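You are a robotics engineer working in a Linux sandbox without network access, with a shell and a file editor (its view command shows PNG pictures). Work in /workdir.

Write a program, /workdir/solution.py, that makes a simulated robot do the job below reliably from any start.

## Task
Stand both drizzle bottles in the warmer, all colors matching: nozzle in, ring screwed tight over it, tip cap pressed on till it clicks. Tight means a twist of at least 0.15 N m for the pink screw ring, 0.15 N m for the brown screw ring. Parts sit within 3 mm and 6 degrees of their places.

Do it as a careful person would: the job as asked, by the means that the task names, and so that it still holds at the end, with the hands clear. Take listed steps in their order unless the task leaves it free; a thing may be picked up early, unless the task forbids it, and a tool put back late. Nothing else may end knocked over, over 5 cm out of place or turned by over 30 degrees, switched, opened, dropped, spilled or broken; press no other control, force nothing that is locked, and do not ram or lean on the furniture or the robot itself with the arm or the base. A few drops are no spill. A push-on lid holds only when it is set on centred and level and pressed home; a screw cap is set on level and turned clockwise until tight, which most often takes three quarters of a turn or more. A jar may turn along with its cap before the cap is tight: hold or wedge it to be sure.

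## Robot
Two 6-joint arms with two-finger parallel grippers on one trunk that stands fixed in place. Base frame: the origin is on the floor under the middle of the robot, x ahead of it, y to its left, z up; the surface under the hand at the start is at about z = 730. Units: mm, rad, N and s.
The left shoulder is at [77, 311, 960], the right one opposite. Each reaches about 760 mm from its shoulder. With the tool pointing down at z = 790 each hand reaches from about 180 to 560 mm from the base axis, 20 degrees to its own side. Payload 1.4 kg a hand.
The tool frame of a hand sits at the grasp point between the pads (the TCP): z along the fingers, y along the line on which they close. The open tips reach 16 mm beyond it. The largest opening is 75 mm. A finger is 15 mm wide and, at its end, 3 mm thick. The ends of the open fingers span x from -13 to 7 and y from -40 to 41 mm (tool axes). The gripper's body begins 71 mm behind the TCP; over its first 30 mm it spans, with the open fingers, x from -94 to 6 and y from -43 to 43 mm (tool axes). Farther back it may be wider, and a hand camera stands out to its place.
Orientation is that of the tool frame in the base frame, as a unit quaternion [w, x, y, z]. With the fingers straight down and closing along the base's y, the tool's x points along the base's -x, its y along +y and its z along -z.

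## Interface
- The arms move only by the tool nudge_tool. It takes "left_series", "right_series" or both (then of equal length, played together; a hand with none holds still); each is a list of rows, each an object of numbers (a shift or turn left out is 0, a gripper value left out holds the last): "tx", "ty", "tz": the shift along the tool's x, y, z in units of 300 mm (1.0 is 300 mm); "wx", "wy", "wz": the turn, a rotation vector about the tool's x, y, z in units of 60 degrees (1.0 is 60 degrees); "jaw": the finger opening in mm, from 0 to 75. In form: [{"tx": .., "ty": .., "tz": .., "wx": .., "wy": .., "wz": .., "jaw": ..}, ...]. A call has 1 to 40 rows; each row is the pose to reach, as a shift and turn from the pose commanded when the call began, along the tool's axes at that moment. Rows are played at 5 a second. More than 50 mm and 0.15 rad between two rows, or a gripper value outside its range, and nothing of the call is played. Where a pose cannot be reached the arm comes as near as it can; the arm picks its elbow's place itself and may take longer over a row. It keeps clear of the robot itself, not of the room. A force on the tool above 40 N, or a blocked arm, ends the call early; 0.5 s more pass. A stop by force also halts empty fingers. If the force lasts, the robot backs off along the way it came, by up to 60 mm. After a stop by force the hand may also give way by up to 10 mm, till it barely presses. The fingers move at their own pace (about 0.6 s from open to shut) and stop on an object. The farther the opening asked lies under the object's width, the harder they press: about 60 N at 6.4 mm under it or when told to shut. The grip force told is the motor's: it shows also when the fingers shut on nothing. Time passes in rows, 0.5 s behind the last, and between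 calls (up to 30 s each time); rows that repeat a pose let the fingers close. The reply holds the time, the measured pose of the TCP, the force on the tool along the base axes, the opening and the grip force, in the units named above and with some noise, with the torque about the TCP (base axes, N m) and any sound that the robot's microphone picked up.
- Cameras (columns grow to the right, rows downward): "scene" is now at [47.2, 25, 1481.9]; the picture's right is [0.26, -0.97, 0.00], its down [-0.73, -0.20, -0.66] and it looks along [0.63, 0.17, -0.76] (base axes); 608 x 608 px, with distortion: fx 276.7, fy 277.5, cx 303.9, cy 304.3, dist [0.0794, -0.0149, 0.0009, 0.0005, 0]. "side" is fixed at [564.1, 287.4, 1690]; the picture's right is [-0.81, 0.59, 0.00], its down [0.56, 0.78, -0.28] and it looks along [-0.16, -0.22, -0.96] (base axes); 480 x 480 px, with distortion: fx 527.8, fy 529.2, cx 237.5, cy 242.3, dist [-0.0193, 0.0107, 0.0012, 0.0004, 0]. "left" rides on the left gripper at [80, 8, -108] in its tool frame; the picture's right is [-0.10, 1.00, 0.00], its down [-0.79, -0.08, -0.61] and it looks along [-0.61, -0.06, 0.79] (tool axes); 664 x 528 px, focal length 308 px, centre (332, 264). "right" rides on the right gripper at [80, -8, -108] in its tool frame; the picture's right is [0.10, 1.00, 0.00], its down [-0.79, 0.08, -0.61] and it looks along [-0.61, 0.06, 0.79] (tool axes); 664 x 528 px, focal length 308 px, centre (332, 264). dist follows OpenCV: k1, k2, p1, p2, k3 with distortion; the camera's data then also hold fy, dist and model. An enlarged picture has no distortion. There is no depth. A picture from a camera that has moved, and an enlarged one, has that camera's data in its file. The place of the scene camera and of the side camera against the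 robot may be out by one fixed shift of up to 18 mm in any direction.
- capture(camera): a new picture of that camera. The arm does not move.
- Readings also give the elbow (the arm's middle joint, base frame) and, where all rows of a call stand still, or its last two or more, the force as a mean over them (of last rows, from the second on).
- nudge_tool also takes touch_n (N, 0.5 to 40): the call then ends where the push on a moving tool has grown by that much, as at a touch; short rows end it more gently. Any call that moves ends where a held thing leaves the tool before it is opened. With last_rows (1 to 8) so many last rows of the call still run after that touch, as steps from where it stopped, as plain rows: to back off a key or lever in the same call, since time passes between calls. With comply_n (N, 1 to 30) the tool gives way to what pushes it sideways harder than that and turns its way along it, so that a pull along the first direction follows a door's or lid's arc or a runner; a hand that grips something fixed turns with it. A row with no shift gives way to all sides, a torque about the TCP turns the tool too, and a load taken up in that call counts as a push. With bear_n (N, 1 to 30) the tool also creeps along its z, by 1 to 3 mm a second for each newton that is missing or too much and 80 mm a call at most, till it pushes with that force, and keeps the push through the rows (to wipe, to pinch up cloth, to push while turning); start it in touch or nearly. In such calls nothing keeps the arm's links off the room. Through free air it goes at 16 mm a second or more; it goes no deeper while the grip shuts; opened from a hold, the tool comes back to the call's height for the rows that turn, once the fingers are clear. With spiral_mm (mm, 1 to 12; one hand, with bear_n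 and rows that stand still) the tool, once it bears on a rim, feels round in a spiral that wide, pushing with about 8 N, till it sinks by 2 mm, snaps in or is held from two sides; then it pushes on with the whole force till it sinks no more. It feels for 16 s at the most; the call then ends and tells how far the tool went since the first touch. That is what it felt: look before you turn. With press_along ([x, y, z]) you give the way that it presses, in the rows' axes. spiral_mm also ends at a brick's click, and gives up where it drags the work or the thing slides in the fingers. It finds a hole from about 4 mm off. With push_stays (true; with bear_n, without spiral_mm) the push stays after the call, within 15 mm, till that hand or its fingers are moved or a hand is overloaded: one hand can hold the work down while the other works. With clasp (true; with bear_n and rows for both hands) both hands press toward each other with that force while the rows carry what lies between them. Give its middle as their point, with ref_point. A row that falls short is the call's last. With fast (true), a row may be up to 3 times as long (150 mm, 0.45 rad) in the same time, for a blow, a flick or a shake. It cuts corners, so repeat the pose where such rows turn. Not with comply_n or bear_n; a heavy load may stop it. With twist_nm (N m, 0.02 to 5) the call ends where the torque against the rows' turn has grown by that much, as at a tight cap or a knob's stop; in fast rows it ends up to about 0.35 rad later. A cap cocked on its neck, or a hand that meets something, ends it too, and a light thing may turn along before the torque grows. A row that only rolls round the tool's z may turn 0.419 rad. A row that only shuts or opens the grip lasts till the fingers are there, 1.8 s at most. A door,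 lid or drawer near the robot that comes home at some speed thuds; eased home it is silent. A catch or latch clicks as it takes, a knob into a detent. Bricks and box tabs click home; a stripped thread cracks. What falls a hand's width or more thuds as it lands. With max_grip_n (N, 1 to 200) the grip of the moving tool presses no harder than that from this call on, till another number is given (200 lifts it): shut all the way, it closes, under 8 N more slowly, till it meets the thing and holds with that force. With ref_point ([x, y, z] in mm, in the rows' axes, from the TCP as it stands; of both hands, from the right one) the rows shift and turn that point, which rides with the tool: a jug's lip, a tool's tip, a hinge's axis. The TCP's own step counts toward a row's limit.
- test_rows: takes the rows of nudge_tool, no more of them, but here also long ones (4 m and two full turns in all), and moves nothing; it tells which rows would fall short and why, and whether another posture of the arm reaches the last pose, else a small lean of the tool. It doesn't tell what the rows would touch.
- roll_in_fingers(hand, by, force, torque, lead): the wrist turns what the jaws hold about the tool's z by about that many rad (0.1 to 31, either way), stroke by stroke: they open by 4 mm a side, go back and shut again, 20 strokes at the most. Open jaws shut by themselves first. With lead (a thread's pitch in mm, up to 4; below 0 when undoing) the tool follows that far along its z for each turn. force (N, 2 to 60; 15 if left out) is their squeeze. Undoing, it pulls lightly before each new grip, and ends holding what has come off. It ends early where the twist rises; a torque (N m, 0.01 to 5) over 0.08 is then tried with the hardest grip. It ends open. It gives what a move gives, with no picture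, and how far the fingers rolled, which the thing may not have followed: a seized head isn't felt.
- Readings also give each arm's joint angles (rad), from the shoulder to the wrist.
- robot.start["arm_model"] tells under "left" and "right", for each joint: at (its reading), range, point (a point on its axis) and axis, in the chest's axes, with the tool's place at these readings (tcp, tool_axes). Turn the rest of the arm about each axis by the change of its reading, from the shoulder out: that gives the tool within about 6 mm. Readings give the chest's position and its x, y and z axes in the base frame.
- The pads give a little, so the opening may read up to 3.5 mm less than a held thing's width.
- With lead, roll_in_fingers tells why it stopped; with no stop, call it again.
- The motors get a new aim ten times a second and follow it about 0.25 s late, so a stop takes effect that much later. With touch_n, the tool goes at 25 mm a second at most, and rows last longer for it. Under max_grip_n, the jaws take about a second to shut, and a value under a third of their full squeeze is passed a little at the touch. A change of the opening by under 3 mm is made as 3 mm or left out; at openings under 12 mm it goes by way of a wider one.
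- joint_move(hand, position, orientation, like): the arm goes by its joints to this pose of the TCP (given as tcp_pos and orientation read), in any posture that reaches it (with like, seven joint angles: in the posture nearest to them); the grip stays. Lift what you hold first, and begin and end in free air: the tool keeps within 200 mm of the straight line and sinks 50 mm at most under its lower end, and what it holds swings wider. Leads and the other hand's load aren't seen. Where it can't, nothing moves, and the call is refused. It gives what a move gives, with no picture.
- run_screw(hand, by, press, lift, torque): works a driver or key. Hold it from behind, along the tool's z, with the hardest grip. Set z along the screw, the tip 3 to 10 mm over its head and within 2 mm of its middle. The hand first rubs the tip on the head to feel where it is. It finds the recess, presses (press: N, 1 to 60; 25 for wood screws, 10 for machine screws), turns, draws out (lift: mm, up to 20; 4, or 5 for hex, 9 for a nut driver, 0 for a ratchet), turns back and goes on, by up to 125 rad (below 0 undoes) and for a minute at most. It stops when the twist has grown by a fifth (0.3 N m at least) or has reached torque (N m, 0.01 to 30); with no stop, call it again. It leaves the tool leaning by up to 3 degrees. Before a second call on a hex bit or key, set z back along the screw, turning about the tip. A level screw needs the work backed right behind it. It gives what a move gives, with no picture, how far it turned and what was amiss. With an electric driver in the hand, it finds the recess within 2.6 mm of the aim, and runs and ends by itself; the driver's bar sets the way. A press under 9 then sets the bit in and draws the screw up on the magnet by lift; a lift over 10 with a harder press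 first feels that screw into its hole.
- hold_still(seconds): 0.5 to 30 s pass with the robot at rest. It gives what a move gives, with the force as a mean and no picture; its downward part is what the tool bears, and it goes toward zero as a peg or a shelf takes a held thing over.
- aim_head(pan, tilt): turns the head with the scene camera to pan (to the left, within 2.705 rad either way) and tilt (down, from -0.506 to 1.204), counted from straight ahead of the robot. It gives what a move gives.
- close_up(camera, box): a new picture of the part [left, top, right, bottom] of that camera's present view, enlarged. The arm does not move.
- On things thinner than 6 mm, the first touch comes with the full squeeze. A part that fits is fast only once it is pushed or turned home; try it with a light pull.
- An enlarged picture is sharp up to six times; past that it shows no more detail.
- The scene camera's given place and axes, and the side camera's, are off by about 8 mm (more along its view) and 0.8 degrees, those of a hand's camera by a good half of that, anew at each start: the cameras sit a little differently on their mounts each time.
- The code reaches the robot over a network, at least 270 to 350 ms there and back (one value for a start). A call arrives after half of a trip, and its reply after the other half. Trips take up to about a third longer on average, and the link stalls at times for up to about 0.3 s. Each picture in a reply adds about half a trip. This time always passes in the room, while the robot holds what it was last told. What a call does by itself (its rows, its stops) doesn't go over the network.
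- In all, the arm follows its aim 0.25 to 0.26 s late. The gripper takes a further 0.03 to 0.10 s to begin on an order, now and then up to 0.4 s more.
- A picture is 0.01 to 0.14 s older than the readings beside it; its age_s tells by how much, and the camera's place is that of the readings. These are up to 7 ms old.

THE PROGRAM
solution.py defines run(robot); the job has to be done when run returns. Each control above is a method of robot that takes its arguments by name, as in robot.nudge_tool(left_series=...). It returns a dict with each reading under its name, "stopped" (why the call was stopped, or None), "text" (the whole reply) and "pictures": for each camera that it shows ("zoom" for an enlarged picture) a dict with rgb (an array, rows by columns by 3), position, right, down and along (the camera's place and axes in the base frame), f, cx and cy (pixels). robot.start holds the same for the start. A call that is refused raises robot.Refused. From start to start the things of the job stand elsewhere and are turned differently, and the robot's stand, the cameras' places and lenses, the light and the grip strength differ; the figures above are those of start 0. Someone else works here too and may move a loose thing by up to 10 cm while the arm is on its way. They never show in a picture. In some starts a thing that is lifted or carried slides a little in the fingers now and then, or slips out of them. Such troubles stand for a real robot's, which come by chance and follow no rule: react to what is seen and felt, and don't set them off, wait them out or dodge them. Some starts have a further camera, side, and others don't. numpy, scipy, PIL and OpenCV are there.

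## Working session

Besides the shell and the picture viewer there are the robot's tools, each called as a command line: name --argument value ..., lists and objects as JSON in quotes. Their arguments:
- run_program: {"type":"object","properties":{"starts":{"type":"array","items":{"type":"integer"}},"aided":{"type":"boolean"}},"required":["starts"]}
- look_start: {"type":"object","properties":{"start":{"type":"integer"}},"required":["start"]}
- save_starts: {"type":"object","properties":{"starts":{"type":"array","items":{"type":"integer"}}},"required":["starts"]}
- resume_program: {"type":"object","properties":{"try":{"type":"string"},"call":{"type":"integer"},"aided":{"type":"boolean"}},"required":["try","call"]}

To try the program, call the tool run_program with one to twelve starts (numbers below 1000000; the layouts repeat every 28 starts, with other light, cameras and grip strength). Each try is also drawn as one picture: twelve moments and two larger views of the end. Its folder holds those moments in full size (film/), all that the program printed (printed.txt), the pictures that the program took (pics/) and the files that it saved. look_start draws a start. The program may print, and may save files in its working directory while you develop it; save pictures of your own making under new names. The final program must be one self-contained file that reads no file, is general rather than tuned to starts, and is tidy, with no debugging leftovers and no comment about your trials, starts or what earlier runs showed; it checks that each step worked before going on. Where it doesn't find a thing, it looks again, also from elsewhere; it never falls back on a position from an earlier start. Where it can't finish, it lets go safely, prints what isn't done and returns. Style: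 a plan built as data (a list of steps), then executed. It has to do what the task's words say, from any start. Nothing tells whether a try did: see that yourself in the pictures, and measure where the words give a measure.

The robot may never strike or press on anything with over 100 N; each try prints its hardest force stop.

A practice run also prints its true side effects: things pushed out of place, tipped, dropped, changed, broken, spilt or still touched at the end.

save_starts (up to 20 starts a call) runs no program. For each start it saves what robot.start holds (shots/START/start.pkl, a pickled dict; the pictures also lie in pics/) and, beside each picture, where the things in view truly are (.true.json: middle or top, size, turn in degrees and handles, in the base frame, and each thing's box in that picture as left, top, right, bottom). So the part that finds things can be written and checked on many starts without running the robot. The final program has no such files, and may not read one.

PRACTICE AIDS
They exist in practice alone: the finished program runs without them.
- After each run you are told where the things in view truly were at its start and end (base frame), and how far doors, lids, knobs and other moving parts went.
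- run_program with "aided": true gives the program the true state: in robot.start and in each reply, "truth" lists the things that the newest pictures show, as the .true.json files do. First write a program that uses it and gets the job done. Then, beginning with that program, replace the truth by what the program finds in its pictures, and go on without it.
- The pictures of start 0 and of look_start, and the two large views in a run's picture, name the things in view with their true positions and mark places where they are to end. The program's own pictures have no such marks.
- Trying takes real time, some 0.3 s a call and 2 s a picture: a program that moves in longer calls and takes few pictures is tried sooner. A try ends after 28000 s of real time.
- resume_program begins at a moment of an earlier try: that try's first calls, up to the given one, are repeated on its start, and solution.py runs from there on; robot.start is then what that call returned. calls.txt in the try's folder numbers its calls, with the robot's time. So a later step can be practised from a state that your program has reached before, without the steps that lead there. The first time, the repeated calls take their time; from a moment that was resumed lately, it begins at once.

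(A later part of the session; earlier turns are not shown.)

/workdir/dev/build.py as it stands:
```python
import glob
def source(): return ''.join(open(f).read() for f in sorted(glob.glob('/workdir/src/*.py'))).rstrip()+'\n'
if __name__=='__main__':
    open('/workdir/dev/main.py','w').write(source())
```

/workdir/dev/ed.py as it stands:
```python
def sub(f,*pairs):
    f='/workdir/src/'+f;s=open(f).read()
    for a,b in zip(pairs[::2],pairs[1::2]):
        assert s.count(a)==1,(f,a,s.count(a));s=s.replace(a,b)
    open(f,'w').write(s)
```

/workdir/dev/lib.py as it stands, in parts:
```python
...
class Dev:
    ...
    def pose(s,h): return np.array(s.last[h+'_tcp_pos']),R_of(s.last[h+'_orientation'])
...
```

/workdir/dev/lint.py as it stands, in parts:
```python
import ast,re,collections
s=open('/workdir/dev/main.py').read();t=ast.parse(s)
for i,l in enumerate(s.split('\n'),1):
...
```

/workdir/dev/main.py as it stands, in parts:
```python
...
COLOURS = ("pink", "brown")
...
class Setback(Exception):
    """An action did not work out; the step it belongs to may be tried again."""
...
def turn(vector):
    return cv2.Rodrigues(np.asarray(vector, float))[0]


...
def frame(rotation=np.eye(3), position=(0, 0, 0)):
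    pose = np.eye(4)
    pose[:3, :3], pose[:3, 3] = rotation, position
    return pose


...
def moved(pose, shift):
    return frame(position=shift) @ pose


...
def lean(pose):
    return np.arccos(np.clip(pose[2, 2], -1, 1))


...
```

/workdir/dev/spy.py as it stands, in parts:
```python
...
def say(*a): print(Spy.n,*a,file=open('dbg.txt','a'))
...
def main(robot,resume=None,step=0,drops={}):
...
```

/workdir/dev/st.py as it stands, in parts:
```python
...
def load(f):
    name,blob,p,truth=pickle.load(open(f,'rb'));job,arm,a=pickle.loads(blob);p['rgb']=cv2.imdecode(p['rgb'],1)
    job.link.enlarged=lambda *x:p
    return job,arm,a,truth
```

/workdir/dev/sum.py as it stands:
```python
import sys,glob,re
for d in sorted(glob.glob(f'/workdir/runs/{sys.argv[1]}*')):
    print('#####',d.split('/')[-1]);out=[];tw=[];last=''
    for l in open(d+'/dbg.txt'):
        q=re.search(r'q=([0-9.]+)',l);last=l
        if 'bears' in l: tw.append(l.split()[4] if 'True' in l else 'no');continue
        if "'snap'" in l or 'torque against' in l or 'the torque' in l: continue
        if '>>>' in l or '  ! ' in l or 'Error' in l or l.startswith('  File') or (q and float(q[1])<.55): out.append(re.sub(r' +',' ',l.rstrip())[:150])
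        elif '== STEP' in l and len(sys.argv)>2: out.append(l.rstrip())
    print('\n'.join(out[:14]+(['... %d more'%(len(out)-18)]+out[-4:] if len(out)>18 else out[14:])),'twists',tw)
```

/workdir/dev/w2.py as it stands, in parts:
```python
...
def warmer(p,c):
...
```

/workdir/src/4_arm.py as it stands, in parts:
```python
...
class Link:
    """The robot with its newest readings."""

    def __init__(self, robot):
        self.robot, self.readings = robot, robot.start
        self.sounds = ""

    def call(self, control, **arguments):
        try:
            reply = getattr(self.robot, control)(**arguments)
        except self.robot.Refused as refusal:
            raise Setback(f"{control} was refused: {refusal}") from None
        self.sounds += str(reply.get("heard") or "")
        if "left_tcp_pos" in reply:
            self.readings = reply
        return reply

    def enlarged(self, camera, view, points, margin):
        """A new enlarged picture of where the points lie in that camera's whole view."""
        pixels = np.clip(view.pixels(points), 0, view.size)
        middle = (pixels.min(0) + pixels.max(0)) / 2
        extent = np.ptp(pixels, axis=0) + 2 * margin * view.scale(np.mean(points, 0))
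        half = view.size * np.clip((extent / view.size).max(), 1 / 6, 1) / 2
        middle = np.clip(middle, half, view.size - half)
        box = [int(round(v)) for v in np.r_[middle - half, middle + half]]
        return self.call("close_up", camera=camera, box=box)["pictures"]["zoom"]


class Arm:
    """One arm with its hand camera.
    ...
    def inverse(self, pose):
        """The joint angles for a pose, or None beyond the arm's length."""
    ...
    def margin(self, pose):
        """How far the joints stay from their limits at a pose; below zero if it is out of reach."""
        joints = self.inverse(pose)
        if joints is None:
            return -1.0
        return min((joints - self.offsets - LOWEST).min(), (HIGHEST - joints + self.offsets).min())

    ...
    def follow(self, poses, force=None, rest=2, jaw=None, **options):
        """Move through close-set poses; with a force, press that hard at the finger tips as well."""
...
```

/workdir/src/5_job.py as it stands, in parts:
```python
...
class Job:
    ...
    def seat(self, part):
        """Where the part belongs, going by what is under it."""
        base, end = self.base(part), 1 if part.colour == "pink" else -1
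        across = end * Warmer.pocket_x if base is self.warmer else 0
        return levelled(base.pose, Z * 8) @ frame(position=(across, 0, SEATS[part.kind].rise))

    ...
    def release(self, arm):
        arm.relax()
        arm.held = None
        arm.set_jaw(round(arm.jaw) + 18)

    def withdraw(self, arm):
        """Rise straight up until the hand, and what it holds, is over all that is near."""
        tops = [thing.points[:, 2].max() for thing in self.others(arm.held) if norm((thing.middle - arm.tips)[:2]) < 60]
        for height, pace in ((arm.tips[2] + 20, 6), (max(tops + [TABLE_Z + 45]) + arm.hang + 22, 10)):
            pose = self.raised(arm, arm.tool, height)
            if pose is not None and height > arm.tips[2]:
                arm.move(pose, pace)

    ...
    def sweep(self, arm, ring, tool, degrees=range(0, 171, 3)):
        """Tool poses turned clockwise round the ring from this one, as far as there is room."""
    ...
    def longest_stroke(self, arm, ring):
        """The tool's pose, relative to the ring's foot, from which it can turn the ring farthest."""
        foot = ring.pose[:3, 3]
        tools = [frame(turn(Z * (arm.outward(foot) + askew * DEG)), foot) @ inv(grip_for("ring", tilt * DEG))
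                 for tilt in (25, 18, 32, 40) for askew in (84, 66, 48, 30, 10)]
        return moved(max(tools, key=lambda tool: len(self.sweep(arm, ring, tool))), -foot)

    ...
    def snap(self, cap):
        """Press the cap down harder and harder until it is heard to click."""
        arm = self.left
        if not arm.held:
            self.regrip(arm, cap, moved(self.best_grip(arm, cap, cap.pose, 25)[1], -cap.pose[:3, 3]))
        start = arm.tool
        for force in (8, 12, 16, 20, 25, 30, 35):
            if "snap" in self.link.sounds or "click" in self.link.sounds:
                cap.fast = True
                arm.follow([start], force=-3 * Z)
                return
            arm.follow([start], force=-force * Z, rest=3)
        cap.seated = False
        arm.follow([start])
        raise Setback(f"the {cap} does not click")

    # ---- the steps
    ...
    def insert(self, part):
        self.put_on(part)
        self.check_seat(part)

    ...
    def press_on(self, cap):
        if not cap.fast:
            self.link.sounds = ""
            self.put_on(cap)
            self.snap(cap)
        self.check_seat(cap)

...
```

```bash
cd /workdir && grep -n "sounds" src/*.py dev/spy.py | cut -c1-140; python3 - <<'E'
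import sys;sys.path.insert(0,'/workdir/dev')
from ed import sub
sub('4_arm.py',
'''        self.sounds = ""
''','''        self.clicked = False
''',
'''        self.sounds += str(reply.get("heard") or "")
''','''        self.clicked |= any(sound in str(reply.get("heard")) for sound in ("snap", "click"))
''',
'''    """The robot with its newest readings."""''','''    """The robot with its newest readings, and whether it has heard a click."""''')
sub('5_job.py',
'''            if "snap" in self.link.sounds or "click" in self.link.sounds:
                cap.fast = True
                arm.follow([start], force=-3 * Z)
                return
            arm.follow([start], force=-force * Z, rest=3)
        cap.seated = False
        arm.follow([start])
        raise Setback(f"the {cap} does not click")
''',
'''            if not self.link.clicked:
                arm.follow([start], force=-force * Z, rest=3)
        cap.seated = cap.fast = self.link.clicked
        arm.follow([start], force=-3 * Z)
        if not cap.fast:
            raise Setback(f"the {cap} does not click")
''',
'''            self.link.sounds = ""
''','''            self.link.clicked = False
''')
E
python3 dev/build.py; python3 dev/lint.py
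cat > dev/t_stroke.py <<'E'
import sys,pickle,json,glob;sys.path.insert(0,'/workdir/dev')
import numpy as np,main as m
from main import *
new=m.Arm.steady_at
for s in range(28):
    start=pickle.load(open(f'/workdir/shots/{s}/start.pkl','rb'))
    tj=json.load(open(sorted(glob.glob(f'/workdir/shots/{s}/**/*scene*.true.json',recursive=True))[0]))
    tj=tj if isinstance(tj,list) else tj.get('things',tj)
    w=[t for t in tj if t['name']=='bottle warmer'][0]
    class R: pass
    r=R();r.start=start;job=Job(r);job.warmer.pose=frame(turn(Z*(np.radians(w['yaw'])+np.pi)),w['centre'][:2]+[730])
    for k in('bottle','nozzle','ring'):
        for c in COLOURS:
            p=job.parts[k,c];p.pose=job.seat(p);p.seated=True
    out=[]
    for c in COLOURS:
        ring=job.parts['ring',c];ring.pose=moved(ring.pose,Z*4)
        o=[]
        for f in(lambda s,p:s.margin(p)>0.08,new):
            m.Arm.steady_at=f;arm=job.left
            t=moved(job.longest_stroke(arm,ring),ring.pose[:3,3]);P=job.sweep(arm,ring,t)
            o.append('%3d deg tilt %2.0f elbow %.2f'%(3*len(P)-3,180-np.degrees(lean(t)),min(arm.inverse(p)[2] for p in P)))
        out.append('r=%3.0f %s -> %s'%(norm((ring.pose[:3,3]-arm.base)[:2]),*o))
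    print('%2d'%s,' | '.join(out))
E
python3 dev/t_stroke.py
```

```text
src/4_arm.py:42:        self.sounds = ""
src/4_arm.py:49:        self.sounds += str(reply.get("heard") or "")
src/5_job.py:633:            if "snap" in self.link.sounds or "click" in self.link.sounds:
src/5_job.py:665:            self.link.sounds = ""
unused def run
unused local edges eye
 0 r=482 168 deg tilt 25 elbow 0.99 -> 168 deg tilt 25 elbow 0.99 | r=413 168 deg tilt 25 elbow 1.51 -> 168 deg tilt 25 elbow 1.51
 1 r=419 168 deg tilt 25 elbow 1.48 -> 168 deg tilt 25 elbow 1.48 | r=455 168 deg tilt 25 elbow 1.23 -> 168 deg tilt 25 elbow 1.23
 2 r=454 168 deg tilt 25 elbow 1.24 -> 168 deg tilt 25 elbow 1.24 | r=544 138 deg tilt 40 elbow 0.55 -> 132 deg tilt 40 elbow 0.81
 3 r=510 168 deg tilt 25 elbow 0.62 -> 147 deg tilt 32 elbow 0.72 | r=424 168 deg tilt 25 elbow 1.45 -> 168 deg tilt 25 elbow 1.45
 4 r=532 141 deg tilt 40 elbow 0.64 -> 138 deg tilt 40 elbow 0.77 | r=449 168 deg tilt 25 elbow 1.27 -> 168 deg tilt 25 elbow 1.27
 5 r=497 168 deg tilt 25 elbow 0.82 -> 168 deg tilt 25 elbow 0.82 | r=408 168 deg tilt 25 elbow 1.55 -> 168 deg tilt 25 elbow 1.55
 6 r=465 168 deg tilt 25 elbow 1.15 -> 168 deg tilt 25 elbow 1.15 | r=390 168 deg tilt 25 elbow 1.65 -> 168 deg tilt 25 elbow 1.65
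 7 r=396 168 deg tilt 25 elbow 1.61 -> 168 deg tilt 25 elbow 1.61 | r=446 168 deg tilt 25 elbow 1.30 -> 168 deg tilt 25 elbow 1.30
 8 r=529 144 deg tilt 40 elbow 0.53 -> 138 deg tilt 40 elbow 0.80 | r=447 168 deg tilt 25 elbow 1.29 -> 168 deg tilt 25 elbow 1.29
 9 r=467 168 deg tilt 25 elbow 1.13 -> 168 deg tilt 25 elbow 1.13 | r=519 147 deg tilt 32 elbow 0.57 -> 144 deg tilt 40 elbow 0.72
10 r=495 168 deg tilt 25 elbow 0.85 -> 168 deg tilt 25 elbow 0.85 | r=408 168 deg tilt 25 elbow 1.54 -> 168 deg tilt 25 elbow 1.54
11 r=463 168 deg tilt 25 elbow 1.17 -> 168 deg tilt 25 elbow 1.17 | r=513 168 deg tilt 25 elbow 0.57 -> 144 deg tilt 25 elbow 0.71
12 r=412 168 deg tilt 25 elbow 1.52 -> 168 deg tilt 25 elbow 1.52 | r=452 168 deg tilt 25 elbow 1.25 -> 168 deg tilt 25 elbow 1.25
13 r=446 168 deg tilt 25 elbow 1.30 -> 168 deg tilt 25 elbow 1.30 | r=388 168 deg tilt 25 elbow 1.66 -> 168 deg tilt 25 elbow 1.66
14 r=469 168 deg tilt 25 elbow 1.12 -> 168 deg tilt 25 elbow 1.12 | r=553 132 deg tilt 40 elbow 0.67 -> 111 deg tilt 40 elbow 0.78
15 r=503 168 deg tilt 25 elbow 0.75 -> 168 deg tilt 25 elbow 0.75 | r=415 168 deg tilt 25 elbow 1.50 -> 168 deg tilt 25 elbow 1.50
16 r=372 168 deg tilt 25 elbow 1.74 -> 168 deg tilt 25 elbow 1.74 | r=455 168 deg tilt 25 elbow 1.23 -> 168 deg tilt 25 elbow 1.23
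17 r=491 168 deg tilt 25 elbow 0.89 -> 168 deg tilt 25 elbow 0.89 | r=506 168 deg tilt 25 elbow 0.71 -> 168 deg tilt 25 elbow 0.71
18 r=462 168 deg tilt 25 elbow 1.18 -> 168 deg tilt 25 elbow 1.18 | r=373 168 deg tilt 25 elbow 1.74 -> 168 deg tilt 25 elbow 1.74
19 r=435 168 deg tilt 25 elbow 1.38 -> 168 deg tilt 25 elbow 1.38 | r=497 168 deg tilt 25 elbow 0.83 -> 168 deg tilt 25 elbow 0.83
20 r=383 168 deg tilt 25 elbow 1.68 -> 168 deg tilt 25 elbow 1.68 | r=441 168 deg tilt 25 elbow 1.33 -> 168 deg tilt 25 elbow 1.33
21 r=444 168 deg tilt 25 elbow 1.31 -> 168 deg tilt 25 elbow 1.31 | r=383 168 deg tilt 25 elbow 1.68 -> 168 deg tilt 25 elbow 1.68
22 r=435 168 deg tilt 25 elbow 1.37 -> 168 deg tilt 25 elbow 1.37 | r=503 168 deg tilt 25 elbow 0.75 -> 168 deg tilt 25 elbow 0.75
23 r=446 168 deg tilt 25 elbow 1.30 -> 168 deg tilt 25 elbow 1.30 | r=356 168 deg tilt 25 elbow 1.82 -> 168 deg tilt 25 elbow 1.82
24 r=537 141 deg tilt 40 elbow 0.54 -> 135 deg tilt 40 elbow 0.80 | r=468 168 deg tilt 25 elbow 1.12 -> 168 deg tilt 25 elbow 1.12
25 r=439 168 deg tilt 25 elbow 1.34 -> 168 deg tilt 25 elbow 1.34 | r=464 168 deg tilt 25 elbow 1.15 -> 168 deg tilt 25 elbow 1.15
26 r=453 168 deg tilt 25 elbow 1.24 -> 168 deg tilt 25 elbow 1.24 | r=374 168 deg tilt 25 elbow 1.73 -> 168 deg tilt 25 elbow 1.73
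27 r=502 168 deg tilt 25 elbow 0.77 -> 168 deg tilt 25 elbow 0.77 | r=481 168 deg tilt 25 elbow 1.01 -> 168 deg tilt 25 elbow 1.01
```

```bash
cd /workdir && sed -n 80,200p dev/spy.py | cut -c1-220; cat > solution.py <<'E'
import sys;sys.path.insert(0,'/workdir/dev')
import spy,numpy as np
m=spy.m
_check=m.Job.check_seat;done=set()
def check_seat(job,part):
    if part.kind in('ring','cap') and part.kind not in done:
        done.add(part.kind)
        if job.left.held: job.release(job.left)
        job.withdraw(job.left)
        shift=np.array([-18,12,0.]) if part.kind=='ring' else np.array([10,-22,0.])
        for t in [job.warmer]+[p for p in job.parts.values() if p.seated]: t.pose=m.moved(t.pose,shift)
        spy.say('INJECT shift',shift)
    return _check(job,part)
m.Job.check_seat=check_seat
def run(robot): spy.main(robot)
E
```

```text
wrap(m.Job,'fits_seat',lambda s,r,p,h:[p,r,m.apply(m.inv(s.seat(p)),p.pose[:3,3]),'lean %.1f'%np.degrees(m.lean(p.pose))])
DROPS={}
_play=m.Arm.play
def play(s,aims,jaw=None,**kw):
    # practice only: let go in mid-carry to make a fallen part
    up=sys._getframe(3)
    if s.held and str(s.held) in DROPS and len(aims)>8 and up.f_code.co_name=='travel' and up.f_back.f_code.co_name=='aim_at_seat':
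        k=max(1,int(len(aims)*DROPS.pop(str(s.held))));_play(s,aims[:k],jaw,**kw);w=s.jaw;say('DROP',s.held,s.held.pose[:3,3])
        s.link.call('nudge_tool',**{s.side+'_series':[{'jaw':min(75,w+14)}]*3});s.link.call('nudge_tool',**{s.side+'_series':[{'jaw':0}]*3})
        return _play(s,[s.aim])
    return _play(s,aims,jaw,**kw)
m.Arm.play=play
wrap(m.Job,'release',lambda s,r,arm:[arm.side,'tips',m.apply(arm.tool,m.PINCH)])
wrap(m.Job,'survey',lambda s,r,w:[f'{t}{t.pose[:2,3]}' for t in w])
def dumping(name):
    f=getattr(m.Job,name)
    def g(s,arm,*a,**k):
        r,rd=s.link.robot,s.link.readings;s.link.robot=None;s.link.readings={x:y for x,y in rd.items() if x not in('pictures','text','arm_model')}
        lens=[x.lens for x in s.arms]
        for x in s.arms: x.lens=m.copy(x.lens);x.lens.image=x.lens.tint=x.lens.open=None
        blob=pickle.dumps((s,arm,a));s.link.robot,s.link.readings=r,rd
        for x,l in zip(s.arms,lens): x.lens=l
        try: return f(s,arm,*a,**k)
        finally:
            os.makedirs('st',exist_ok=True);p=dict(Spy.pic);p['rgb']=cv2.imencode('.png',p['rgb'])[1];pickle.dump((name,blob,p,dict(Spy.truth)),open(f'st/{Spy.n:03d}_{name}.pkl','wb'))
    g.__name__=name;setattr(m.Job,name,g)
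dumping('sight');dumping('sight_held')
def main(robot,resume=None,step=0,drops={}):
    DROPS.update(drops)
    try:
        robot=Spy(robot)
        if resume:
            job=restore(f'/workdir/runs/{resume}/step{step}.pkl',robot);m.Job.__new__=lambda c,r=None:job if r else object.__new__(c);m.Job.__init__=lambda s,r:None;Spy.skip=step-1
        m.run(robot)
    except Exception: say(traceback.format_exc());print('CRASH')
```

run_program --starts '[317,345,350,360,338,347]' --aided true

```text
start 317: the program ran to its end; ended at 1095 s after 474 calls; force stops 0; side effects: none; picture: runs/031_start317/film.png
truly, at the start (base frame, mm): bottle warmer middle [525.0, 141.0, 752.0], turned 36.0 degrees; pink drizzle bottle middle [511.0, 333.0, 788.0], turned -86.0 degrees; pink nozzle middle [560.0, -115.0, 755.0], turned 67.0 degrees; brown drizzle bottle middle [511.0, 413.0, 788.0], turned -86.0 degrees; brown nozzle middle [481.0, -146.0, 755.0], turned 67.0 degrees; pink screw ring middle [458.0, -201.0, 742.0], turned 67.0 degrees; pink tip cap middle [538.0, -170.0, 745.0], turned 67.0 degrees; brown screw ring middle [505.0, -91.0, 742.0], turned 67.0 degrees; brown tip cap middle [513.0, -225.0, 745.0], turned 67.0 degrees; nozzle tray middle [509.0, -158.0, 735.0], turned -113.0 degrees; bottle tray middle [509.0, 373.0, 735.0], turned -86.0 degrees
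truly, at the end (base frame, mm): bottle warmer middle [524.0, 141.0, 752.0], turned 35.0 degrees; pink drizzle bottle middle [488.0, 115.0, 792.0], turned -146.0 degrees; pink nozzle middle [488.0, 115.0, 860.0], turned 78.0 degrees; brown drizzle bottle middle [561.0, 167.0, 792.0], turned -146.0 degrees; brown nozzle middle [562.0, 167.0, 860.0], turned 78.0 degrees; pink screw ring middle [488.0, 115.0, 844.0], turned 79.0 degrees; pink tip cap middle [488.0, 115.0, 876.0], turned 89.0 degrees; brown screw ring middle [561.0, 167.0, 844.0], turned 81.0 degrees; brown tip cap middle [562.0, 167.0, 876.0], turned 142.0 degrees; bottle tray middle [509.0, 373.0, 735.0], turned -86.0 degrees; nozzle tray middle [509.0, -158.0, 735.0], turned -113.0 degrees
Setback (put the brown nozzle in its bottle): the brown nozzle is not where it was
Setback (press the pink cap on): the pink ring is not where it was
All done.

start 345: the program ran to its end; ended at 1125 s after 523 calls; force stops 0; side effects: none; picture: runs/031_start345/film.png
truly, at the start (base frame, mm): bottle warmer middle [525.0, 141.0, 752.0], turned 36.0 degrees; pink drizzle bottle middle [511.0, 333.0, 788.0], turned -86.0 degrees; pink nozzle middle [560.0, -115.0, 755.0], turned 67.0 degrees; brown drizzle bottle middle [511.0, 413.0, 788.0], turned -86.0 degrees; brown nozzle middle [481.0, -146.0, 755.0], turned 67.0 degrees; pink screw ring middle [458.0, -201.0, 742.0], turned 67.0 degrees; pink tip cap middle [538.0, -170.0, 745.0], turned 67.0 degrees; brown screw ring middle [505.0, -91.0, 742.0], turned 67.0 degrees; brown tip cap middle [513.0, -225.0, 745.0], turned 67.0 degrees; bottle tray middle [509.0, 373.0, 735.0], turned -86.0 degrees; nozzle tray middle [509.0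, -158.0, 735.0], turned -113.0 degrees
truly, at the end (base frame, mm): bottle warmer middle [524.0, 141.0, 752.0], turned 35.0 degrees; pink drizzle bottle middle [489.0, 114.0, 792.0], turned -145.0 degrees; pink nozzle middle [488.0, 114.0, 860.0], turned 80.0 degrees; brown drizzle bottle middle [561.0, 167.0, 792.0], turned -146.0 degrees; brown nozzle middle [561.0, 167.0, 860.0], turned 96.0 degrees; pink screw ring middle [489.0, 114.0, 844.0], turned 103.0 degrees; pink tip cap middle [488.0, 114.0, 876.0], turned 92.0 degrees; brown screw ring middle [561.0, 167.0, 844.0], turned 77.0 degrees; brown tip cap middle [561.0, 167.0, 876.0], turned 139.0 degrees; bottle tray middle [509.0, 373.0, 735.0], turned -86.0 degrees; nozzle tray middle [509.0, -158.0, 735.0], turned -113.0 degrees
Setback (screw the pink ring tight): the pink nozzle is not where it was
Setback (press the pink cap on): the pink ring is not where it was
All done.

start 350: the program ran to its end; ended at 1008 s after 457 calls; force stops 0; side effects: none; picture: runs/031_start350/film.png
truly, at the start (base frame, mm): bottle warmer middle [531.0, 102.0, 752.0], turned -3.0 degrees; pink drizzle bottle middle [487.0, 321.0, 788.0], turned -115.0 degrees; pink nozzle middle [507.0, -58.0, 755.0], turned 97.0 degrees; brown drizzle bottle middle [526.0, 391.0, 788.0], turned -115.0 degrees; brown nozzle middle [455.0, -125.0, 755.0], turned 97.0 degrees; pink screw ring middle [462.0, -185.0, 742.0], turned 97.0 degrees; pink tip cap middle [516.0, -118.0, 745.0], turned 97.0 degrees; brown screw ring middle [447.0, -66.0, 742.0], turned 97.0 degrees; brown tip cap middle [522.0, -177.0, 745.0], turned 97.0 degrees; nozzle tray middle [484.0, -122.0, 735.0], turned -83.0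 degrees; bottle tray middle [504.0, 357.0, 735.0], turned -115.0 degrees
truly, at the end (base frame, mm): bottle warmer middle [531.0, 102.0, 752.0], turned -3.0 degrees; pink drizzle bottle middle [486.0, 105.0, 792.0], turned -94.0 degrees; pink nozzle middle [486.0, 105.0, 860.0], turned 110.0 degrees; brown drizzle bottle middle [576.0, 100.0, 792.0], turned 175.0 degrees; brown nozzle middle [576.0, 100.0, 860.0], turned 114.0 degrees; pink screw ring middle [486.0, 105.0, 844.0], turned 116.0 degrees; pink tip cap middle [486.0, 105.0, 876.0], turned 119.0 degrees; brown screw ring middle [576.0, 100.0, 844.0], turned 108.0 degrees; brown tip cap middle [576.0, 100.0, 876.0], turned 161.0 degrees; bottle tray middle [504.0, 357.0, 735.0], turned -115.0 degrees; nozzle tray middle [485.0, -122.0, 735.0], turned -83.0 degrees
Setback (press the pink cap on): the pink ring is not where it was
All done.

start 360: the program ran to its end; ended at 1166 s after 530 calls; force stops 0; side effects: none; picture: runs/031_start360/film.png
truly, at the start (base frame, mm): bottle warmer middle [514.0, 87.0, 752.0], turned -165.0 degrees; pink drizzle bottle middle [530.0, 247.0, 788.0], turned -84.0 degrees; pink nozzle middle [520.0, -132.0, 755.0], turned 100.0 degrees; brown drizzle bottle middle [527.0, 327.0, 788.0], turned -84.0 degrees; brown nozzle middle [472.0, -202.0, 755.0], turned 100.0 degrees; pink screw ring middle [482.0, -261.0, 742.0], turned 100.0 degrees; pink tip cap middle [533.0, -191.0, 745.0], turned 100.0 degrees; brown screw ring middle [461.0, -143.0, 742.0], turned 100.0 degrees; brown tip cap middle [541.0, -251.0, 745.0], turned 100.0 degrees; nozzle tray middle [501.0, -197.0, 735.0], turned -80.0 degrees; bottle tray middle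 [526.0, 287.0, 735.0], turned -84.0 degrees
truly, at the end (base frame, mm): bottle warmer middle [514.0, 87.0, 752.0], turned -165.0 degrees; pink drizzle bottle middle [558.0, 99.0, 792.0], turned -77.0 degrees; pink nozzle middle [558.0, 99.0, 860.0], turned 107.0 degrees; brown drizzle bottle middle [471.0, 76.0, 792.0], turned -76.0 degrees; brown nozzle middle [471.0, 76.0, 860.0], turned 115.0 degrees; pink screw ring middle [558.0, 99.0, 844.0], turned 174.0 degrees; pink tip cap middle [558.0, 99.0, 876.0], turned 158.0 degrees; brown screw ring middle [471.0, 76.0, 844.0], turned 106.0 degrees; brown tip cap middle [471.0, 76.0, 876.0], turned 173.0 degrees; nozzle tray middle [501.0, -197.0, 735.0], turned -80.0 degrees; bottle tray middle [526.0, 287.0, 735.0], turned -84.0 degrees
Setback (press the brown cap on): the brown ring is not where it was
All done.

start 338: the program ran to its end; ended at 1126 s after 501 calls; force stops 0; side effects: none; picture: runs/031_start338/film.png
truly, at the start (base frame, mm): bottle warmer middle [530.0, 132.0, 752.0], turned -20.0 degrees; pink drizzle bottle middle [467.0, 334.0, 788.0], turned -120.0 degrees; pink nozzle middle [526.0, 9.0, 755.0], turned 90.0 degrees; brown drizzle bottle middle [512.0, 400.0, 788.0], turned -120.0 degrees; brown nozzle middle [466.0, -51.0, 755.0], turned 90.0 degrees; pink screw ring middle [466.0, -111.0, 742.0], turned 90.0 degrees; pink tip cap middle [528.0, -51.0, 745.0], turned 90.0 degrees; brown screw ring middle [466.0, 9.0, 742.0], turned 90.0 degrees; brown tip cap middle [526.0, -111.0, 745.0], turned 90.0 degrees; bottle tray middle [487.0, 368.0, 735.0], turned -120.0 degrees; nozzle tray middle [496.0, -51.0, 735.0], turned -90.0 degrees
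truly, at the end (base frame, mm): bottle warmer middle [529.0, 132.0, 752.0], turned -20.0 degrees; pink drizzle bottle middle [487.0, 147.0, 792.0], turned -112.0 degrees; pink nozzle middle [487.0, 147.0, 860.0], turned 110.0 degrees; brown drizzle bottle middle [572.0, 116.0, 792.0], turned 159.0 degrees; brown nozzle middle [572.0, 116.0, 860.0], turned 113.0 degrees; pink screw ring middle [487.0, 147.0, 844.0], turned 107.0 degrees; pink tip cap middle [487.0, 147.0, 876.0], turned 110.0 degrees; brown screw ring middle [572.0, 116.0, 844.0], turned 90.0 degrees; brown tip cap middle [572.0, 116.0, 876.0], turned 113.0 degrees; bottle tray middle [487.0, 368.0, 735.0], turned -120.0 degrees; nozzle tray middle [496.0, -51.0, 735.0], turned -90.0 degrees
Setback (screw the pink ring tight): the pink nozzle is not where it was
Setback (screw the pink ring tight): the labels on the warmer cannot be read
Setback (press the pink cap on): the pink ring is not where it was
All done.

start 347: the program ran to its end; ended at 1038 s after 477 calls; force stops 0; side effects: none; picture: runs/031_start347/film.png
truly, at the start (base frame, mm): bottle warmer middle [512.0, 120.0, 752.0], turned -78.0 degrees; pink drizzle bottle middle [537.0, 285.0, 788.0], turned -83.0 degrees; pink nozzle middle [550.0, -40.0, 755.0], turned 93.0 degrees; brown drizzle bottle middle [532.0, 365.0, 788.0], turned -83.0 degrees; brown nozzle middle [493.0, -103.0, 755.0], turned 93.0 degrees; pink screw ring middle [496.0, -163.0, 742.0], turned 93.0 degrees; pink tip cap middle [555.0, -100.0, 745.0], turned 93.0 degrees; brown screw ring middle [490.0, -43.0, 742.0], turned 93.0 degrees; brown tip cap middle [556.0, -160.0, 745.0], turned 93.0 degrees; nozzle tray middle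 [523.0, -101.0, 735.0], turned -87.0 degrees; bottle tray middle [532.0, 325.0, 735.0], turned -83.0 degrees
truly, at the end (base frame, mm): bottle warmer middle [511.0, 119.0, 752.0], turned -79.0 degrees; pink drizzle bottle middle [503.0, 163.0, 792.0], turned -81.0 degrees; pink nozzle middle [503.0, 164.0, 860.0], turned 118.0 degrees; brown drizzle bottle middle [520.0, 75.0, 792.0], turned -81.0 degrees; brown nozzle middle [520.0, 76.0, 860.0], turned 99.0 degrees; pink screw ring middle [503.0, 163.0, 844.0], turned 106.0 degrees; pink tip cap middle [503.0, 164.0, 876.0], turned 108.0 degrees; brown screw ring middle [520.0, 75.0, 844.0], turned 91.0 degrees; brown tip cap middle [520.0, 76.0, 876.0], turned 136.0 degrees; bottle tray middle [532.0, 325.0, 735.0], turned -83.0 degrees; nozzle tray middle [523.0, -101.0, 735.0], turned -87.0 degrees
Setback (put the pink nozzle in its bottle): the pink nozzle is not where it was
Setback (press the pink cap on): the pink ring is not where it was
All done.
```

```bash
cd /workdir && python3 dev/sum.py 031 2>&1 | cut -c1-220 | head -40; grep -B14 "labels on the warmer cannot" runs/031_start338/dbg.txt | cut -c1-200; grep -h -E "bears_twist" runs/031*/dbg.txt | tr '\n' ';' | cut -c1-1200
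```

```text
##### 031_start317
92 fit brown nozzle (sight<follow_part) q=0.01 n=191 at [ 477.1 -140.8 733. ] moved [ 2.9 5.9 -2.4] [ 0.6 -0.1 0. ] lean 0.6
92 fit brown nozzle (sight<follow_part) q=0.02 n=201 at [ 474. -144.2 735.6] moved [0.3 2.2 0.1] [ 1.2 0.9 -0. ] lean 1.5
92 >>> Setback (put the brown nozzle in its bottle): the brown nozzle is not where it was
243 fit brown ring (sight<check_seat) q=0.13 n=110 at [539.4 183.3 833.7] moved [ 4.7 -4.1 -1.1] [-1.4 1.1 0. ] lean 1.8
246 fit brown ring (sight<check_seat) q=0.06 n=115 at [534. 179.1 834.3] moved [-0.4 -8.9 -0.6] [ 2.8 3. -0. ] lean 4.1
398 fit brown cap (sight<check_seat) q=0.00 n=128 at [553.5 154.6 857.2] moved [-8.6 -0.3 -7.1] [-0.5 -0.7 -0. ] lean 0.8
398 fit brown cap (sight<check_seat) q=0.08 n=139 at [567.8 171.8 863.4] moved [ 5.7 16. -0.9] [ 4.6 -0.8 -0. ] lean 4.7
400 fit brown cap (sight<check_seat) q=0.02 n=134 at [561.9 155.5 862.2] moved [-0.2 0.6 -2.1] [ 0.3 -0.7 -0. ] lean 0.8
416 fit pink ring (sight<aim_at_seat) q=0.02 n=114 at [485. 96.5 838.4] moved [-2.8 -2.6 2.2] [-0.5 -1.8 -0. ] lean 1.5
416 fit pink ring (sight<aim_at_seat) q=0.07 n=111 at [491.1 113.9 849.6] moved [ 4.2 14.6 13.3] [0.2 4.5 0. ] lean 4.9
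418 fit pink ring (sight<aim_at_seat) q=0.06 n=113 at [488.8 100.5 839.9] moved [1.2 1.2 3.7] [ 0.3 -0.5 -0. ] lean 0.5
418 fit pink ring (sight<aim_at_seat) q=0.06 n=97 at [494.2 100.1 842. ] moved [6.1 0.3 5.8] [ 4.1 -4.2 0. ] lean 5.7
420 fit pink ring (sight<aim_at_seat) q=0.02 n=114 at [486.1 94.7 845. ] moved [-1.5 -4.9 8.8] [ 2.9 -0.4 -0. ] lean 3.1
420 fit pink ring (sight<aim_at_seat) q=0.10 n=114 at [495.8 113. 845.3] moved [ 8.1 13.5 9.1] [ 2.3 -0.8 0. ] lean 2.5
420 >>> Setback (press the pink cap on): the pink ring is not where it was
474 >>> All done. twists ['0.32', '0.32']
##### 031_start338
234 fit brown ring (sight<check_seat) q=0.12 n=108 at [568.1 138.7 834.5] moved [ 7.9 5.1 -0.4] [ 0.8 -0.7 0. ] lean 1.1
252 fit pink nozzle (sight<aim_at_seat) q=0.16 n=154 at [474.3 155.1 843.8] moved [ 1.4 -7.7 5.1] [ 0.4 -0.1 0. ] lean 0.5
252 fit pink nozzle (sight<aim_at_seat) q=0.12 n=159 at [481.6 152.7 835.2] moved [ 8.5 -12.5 -3.7] [ 6.7 -0.5 -0. ] lean 6.5
252 >>> Setback (screw the pink ring tight): the pink nozzle is not where it was
268 fit cream warmer (sight<locate) q=0.41 n=173 at [514.8 143.9 730.3] moved [-0.1 -1. -0.5] [-0.1 0.3 0.1] lean 0.3
270 fit cream warmer (sight<find_warmer) q=0.06 n=228 at [508.4 143.8 729.8] moved [ 1.5 -3.2 -0.5] [ 0.3 0.6 -0.2] lean 0.7
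270 fit cream warmer (sight<find_warmer) q=0.22 n=221 at [515. 140. 732.9] moved [ 7.7 -7.1 2.6] [ 0.5 -0. -0.5] lean 0.5
272 fit cream warmer (sight<find_warmer) q=0.09 n=205 at [505. 146.6 728.2] moved [-2.5 -0.1 -2.1] [-0.1 -0.1 0. ] lean 0.2
272 fit cream warmer (sight<find_warmer) q=0.09 n=203 at [505. 146.5 728.1] moved [-2.5 -0.1 -2.2] [-0.1 -0.2 0.1] lean 0.3
274 fit cream warmer (sight<find_warmer) q=0.21 n=215 at [511.8 142.3 729.9] moved [ 4.7 -4.5 -0.4] [-0. 0.3 -0.2] lean 0.3
274 fit cream warmer (sight<find_warmer) q=0.24 n=222 at [503.9 134.3 743.8] moved [-1.2 -9.3 13.4] [-3.9 2.8 0.2] lean 4.8
274 >>> Setback (screw the pink ring tight): the labels on the warmer cannot be read
278 fit cream warmer (sight<locate) q=0.42 n=179 at [504. 146.9 730.4] moved [-3. 0.3 0.1] [-0.1 0.4 -0.2] lean 0.4
278 fit cream warmer (sight<locate) q=0.42 n=179 at [504. 146.9 730.4] moved [-3. 0.3 0.1] [-0.2 0.4 -0.2] lean 0.4
... 11 more
458 fit cream warmer (sight<locate) q=0.30 n=158 at [541.9 134.5 729.6] moved [-1.6 21.3 -0.1] [ 0.1 -0.3 -0.1] lean 0.4
461 fit cream warmer (sight<locate) q=0.15 n=158 at [546.1 117.9 728.2] moved [ 3.3 4.3 -1.5] [ 0.7 0.5 -0.1] lean 0.8
461 fit cream warmer (sight<locate) q=0.36 n=124 at [540.7 130.9 732.9] moved [-3.1 18.6 3.2] [-1. -0.6 -0.6] lean 1.2
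501 >>> All done. twists ['0.28', 'no', '0.34']
##### 031_start345
34 fit brown bottle (sight_held<pick) q=0.22 n=250 at [498.5 418. 763.3] moved [-0.4 -1.4 3.5] [-0.6 3.9 -1. ] lean 2.5
34 fit brown bottle (sight_held<pick) q=0.19 n=250 at [498.5 417.7 763.8] moved [ 0.3 -2. 4.1] [-0.4 4.4 -2.9] lean 3.0
252    fit pink nozzle (sight<aim_at_seat) q=0.12 n=159 at [481.6 152.7 835.2] moved [  8.5 -12.5  -3.7] [ 6.7 -0.5 -0. ] lean 6.5
252 >>> Setback (screw the pink ring tight): the pink nozzle is not where it was
256    fit pink ring (sight_held<set_down) q=0.91 n=123 at [334.3  -9.4 776.1] moved [-0.1  0.2  0.1] [0.2 0.  0. ] lean 0.2
261    lower -0.1 of 14..-22 off [ 1.2 -1.8] F [-1.2  1.4  8.4]
263    release left tips [337.3 -12.8 733.8]
268    fit cream warmer (sight<locate) q=0.41 n=173 at [514.8 143.9 730.3] moved [-0.1 -1.  -0.5] [-0.1  0.3  0.1] lean 0.3
268    fit cream warmer (sight<locate) q=0.66 n=179 at [507.1 146.5 730.3] moved [-7.8  1.7 -0.5] [-0.3  0.3  0.1] lean 0.4
268    locate left cream warmer [507.3 146.7 775.3] lean 0 true cream warmer: [530.0, 132.0, 752.0] yaw -20.0 tilt 0 z [730.0, 775.0]
270    fit cream warmer (sight<find_warmer) q=0.06 n=228 at [508.4 143.8 729.8] moved [ 1.5 -3.2 -0.5] [ 0.3  0.6 -0.2] lean 0.7
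270    fit cream warmer (sight<find_warmer) q=0.22 n=221 at [515.  140.  732.9] moved [ 7.7 -7.1  2.6] [ 0.5 -0.  -0.5] lean 0.5
272    fit cream warmer (sight<find_warmer) q=0.09 n=205 at [505.  146.6 728.2] moved [-2.5 -0.1 -2.1] [-0.1 -0.1  0. ] lean 0.2
272    fit cream warmer (sight<find_warmer) q=0.09 n=203 at [505.  146.5 728.1] moved [-2.5 -0.1 -2.2] [-0.1 -0.2  0.1] lean 0.3
274    fit cream warmer (sight<find_warmer) q=0.21 n=215 at [511.8 142.3 729.9] moved [ 4.7 -4.5 -0.4] [-0.   0.3 -0.2] lean 0.3
274    fit cream warmer (sight<find_warmer) q=0.24 n=222 at [503.9 134.3 743.8] moved [-1.2 -9.3 13.4] [-3.9  2.8  0.2] lean 4.8
274 >>> Setback (screw the pink ring tight): the labels on the warmer cannot be read
237    bears_twist True twist 0.32 drag 0.03;329    bears_twist True twist 0.32 drag 0.06;228    bears_twist True twist 0.28 drag 0.03;367    bears_twist False twist 0.20 drag 0.04;377    bears_twist True twist 0.34 drag 0.04;235    bears_twist True twist 0.27 drag 0.03;346    bears_twist False twist 0.31 drag 0.04;356    bears_twist True twist 0.31 drag 0.04;246    bears_twist True twist 0.34 drag 0.01;341    bears_twist True twist 0.30 drag 0.03;232    bears_twist True twist 0.37 drag 0.04;317    bears_twist True twist 0.32 drag 0.04;266    bears_twist True twist 0.31 drag 0.02;364    bears_twist True twist 0.28 drag 0.02;
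```

```bash
cd /workdir && python3 dev/build.py && cp dev/main.py solution.py && cp dev/main.py keep/v4.py && grep -n -E "open\(|import |print\(|truth|start [0-9]|trial|debug" solution.py | cut -c1-150; wc -l solution.py
```

```text
7:from collections import namedtuple
8:from copy import copy
9:from dataclasses import dataclass
11:import cv2
12:import numpy as np
13:from numpy.linalg import inv, norm
14:from scipy.ndimage import gaussian_filter1d
15:from scipy.spatial.transform import Rotation
416:    """A coarse pose, from many trial steps within the spread scored by the edges they land on."""
510:    shape, colour_map, trials, best = thing.shape, view.colour(thing.colour), [], []
519:            trials += [match_colour(view, thing, colour_map, moved(rest, place), 38) for rest in rests]
520:    for score, guess in sorted(trials, key=lambda trial: -trial[0]):
526:                                key=lambda trial: trial[0]))
1664:        print(f"{type(setback).__name__} ({words}): {setback}")
1688:    print("Not done: " + "; ".join(worded(job, step) for step in undone) if undone else "All done.")
1688 solution.py
```

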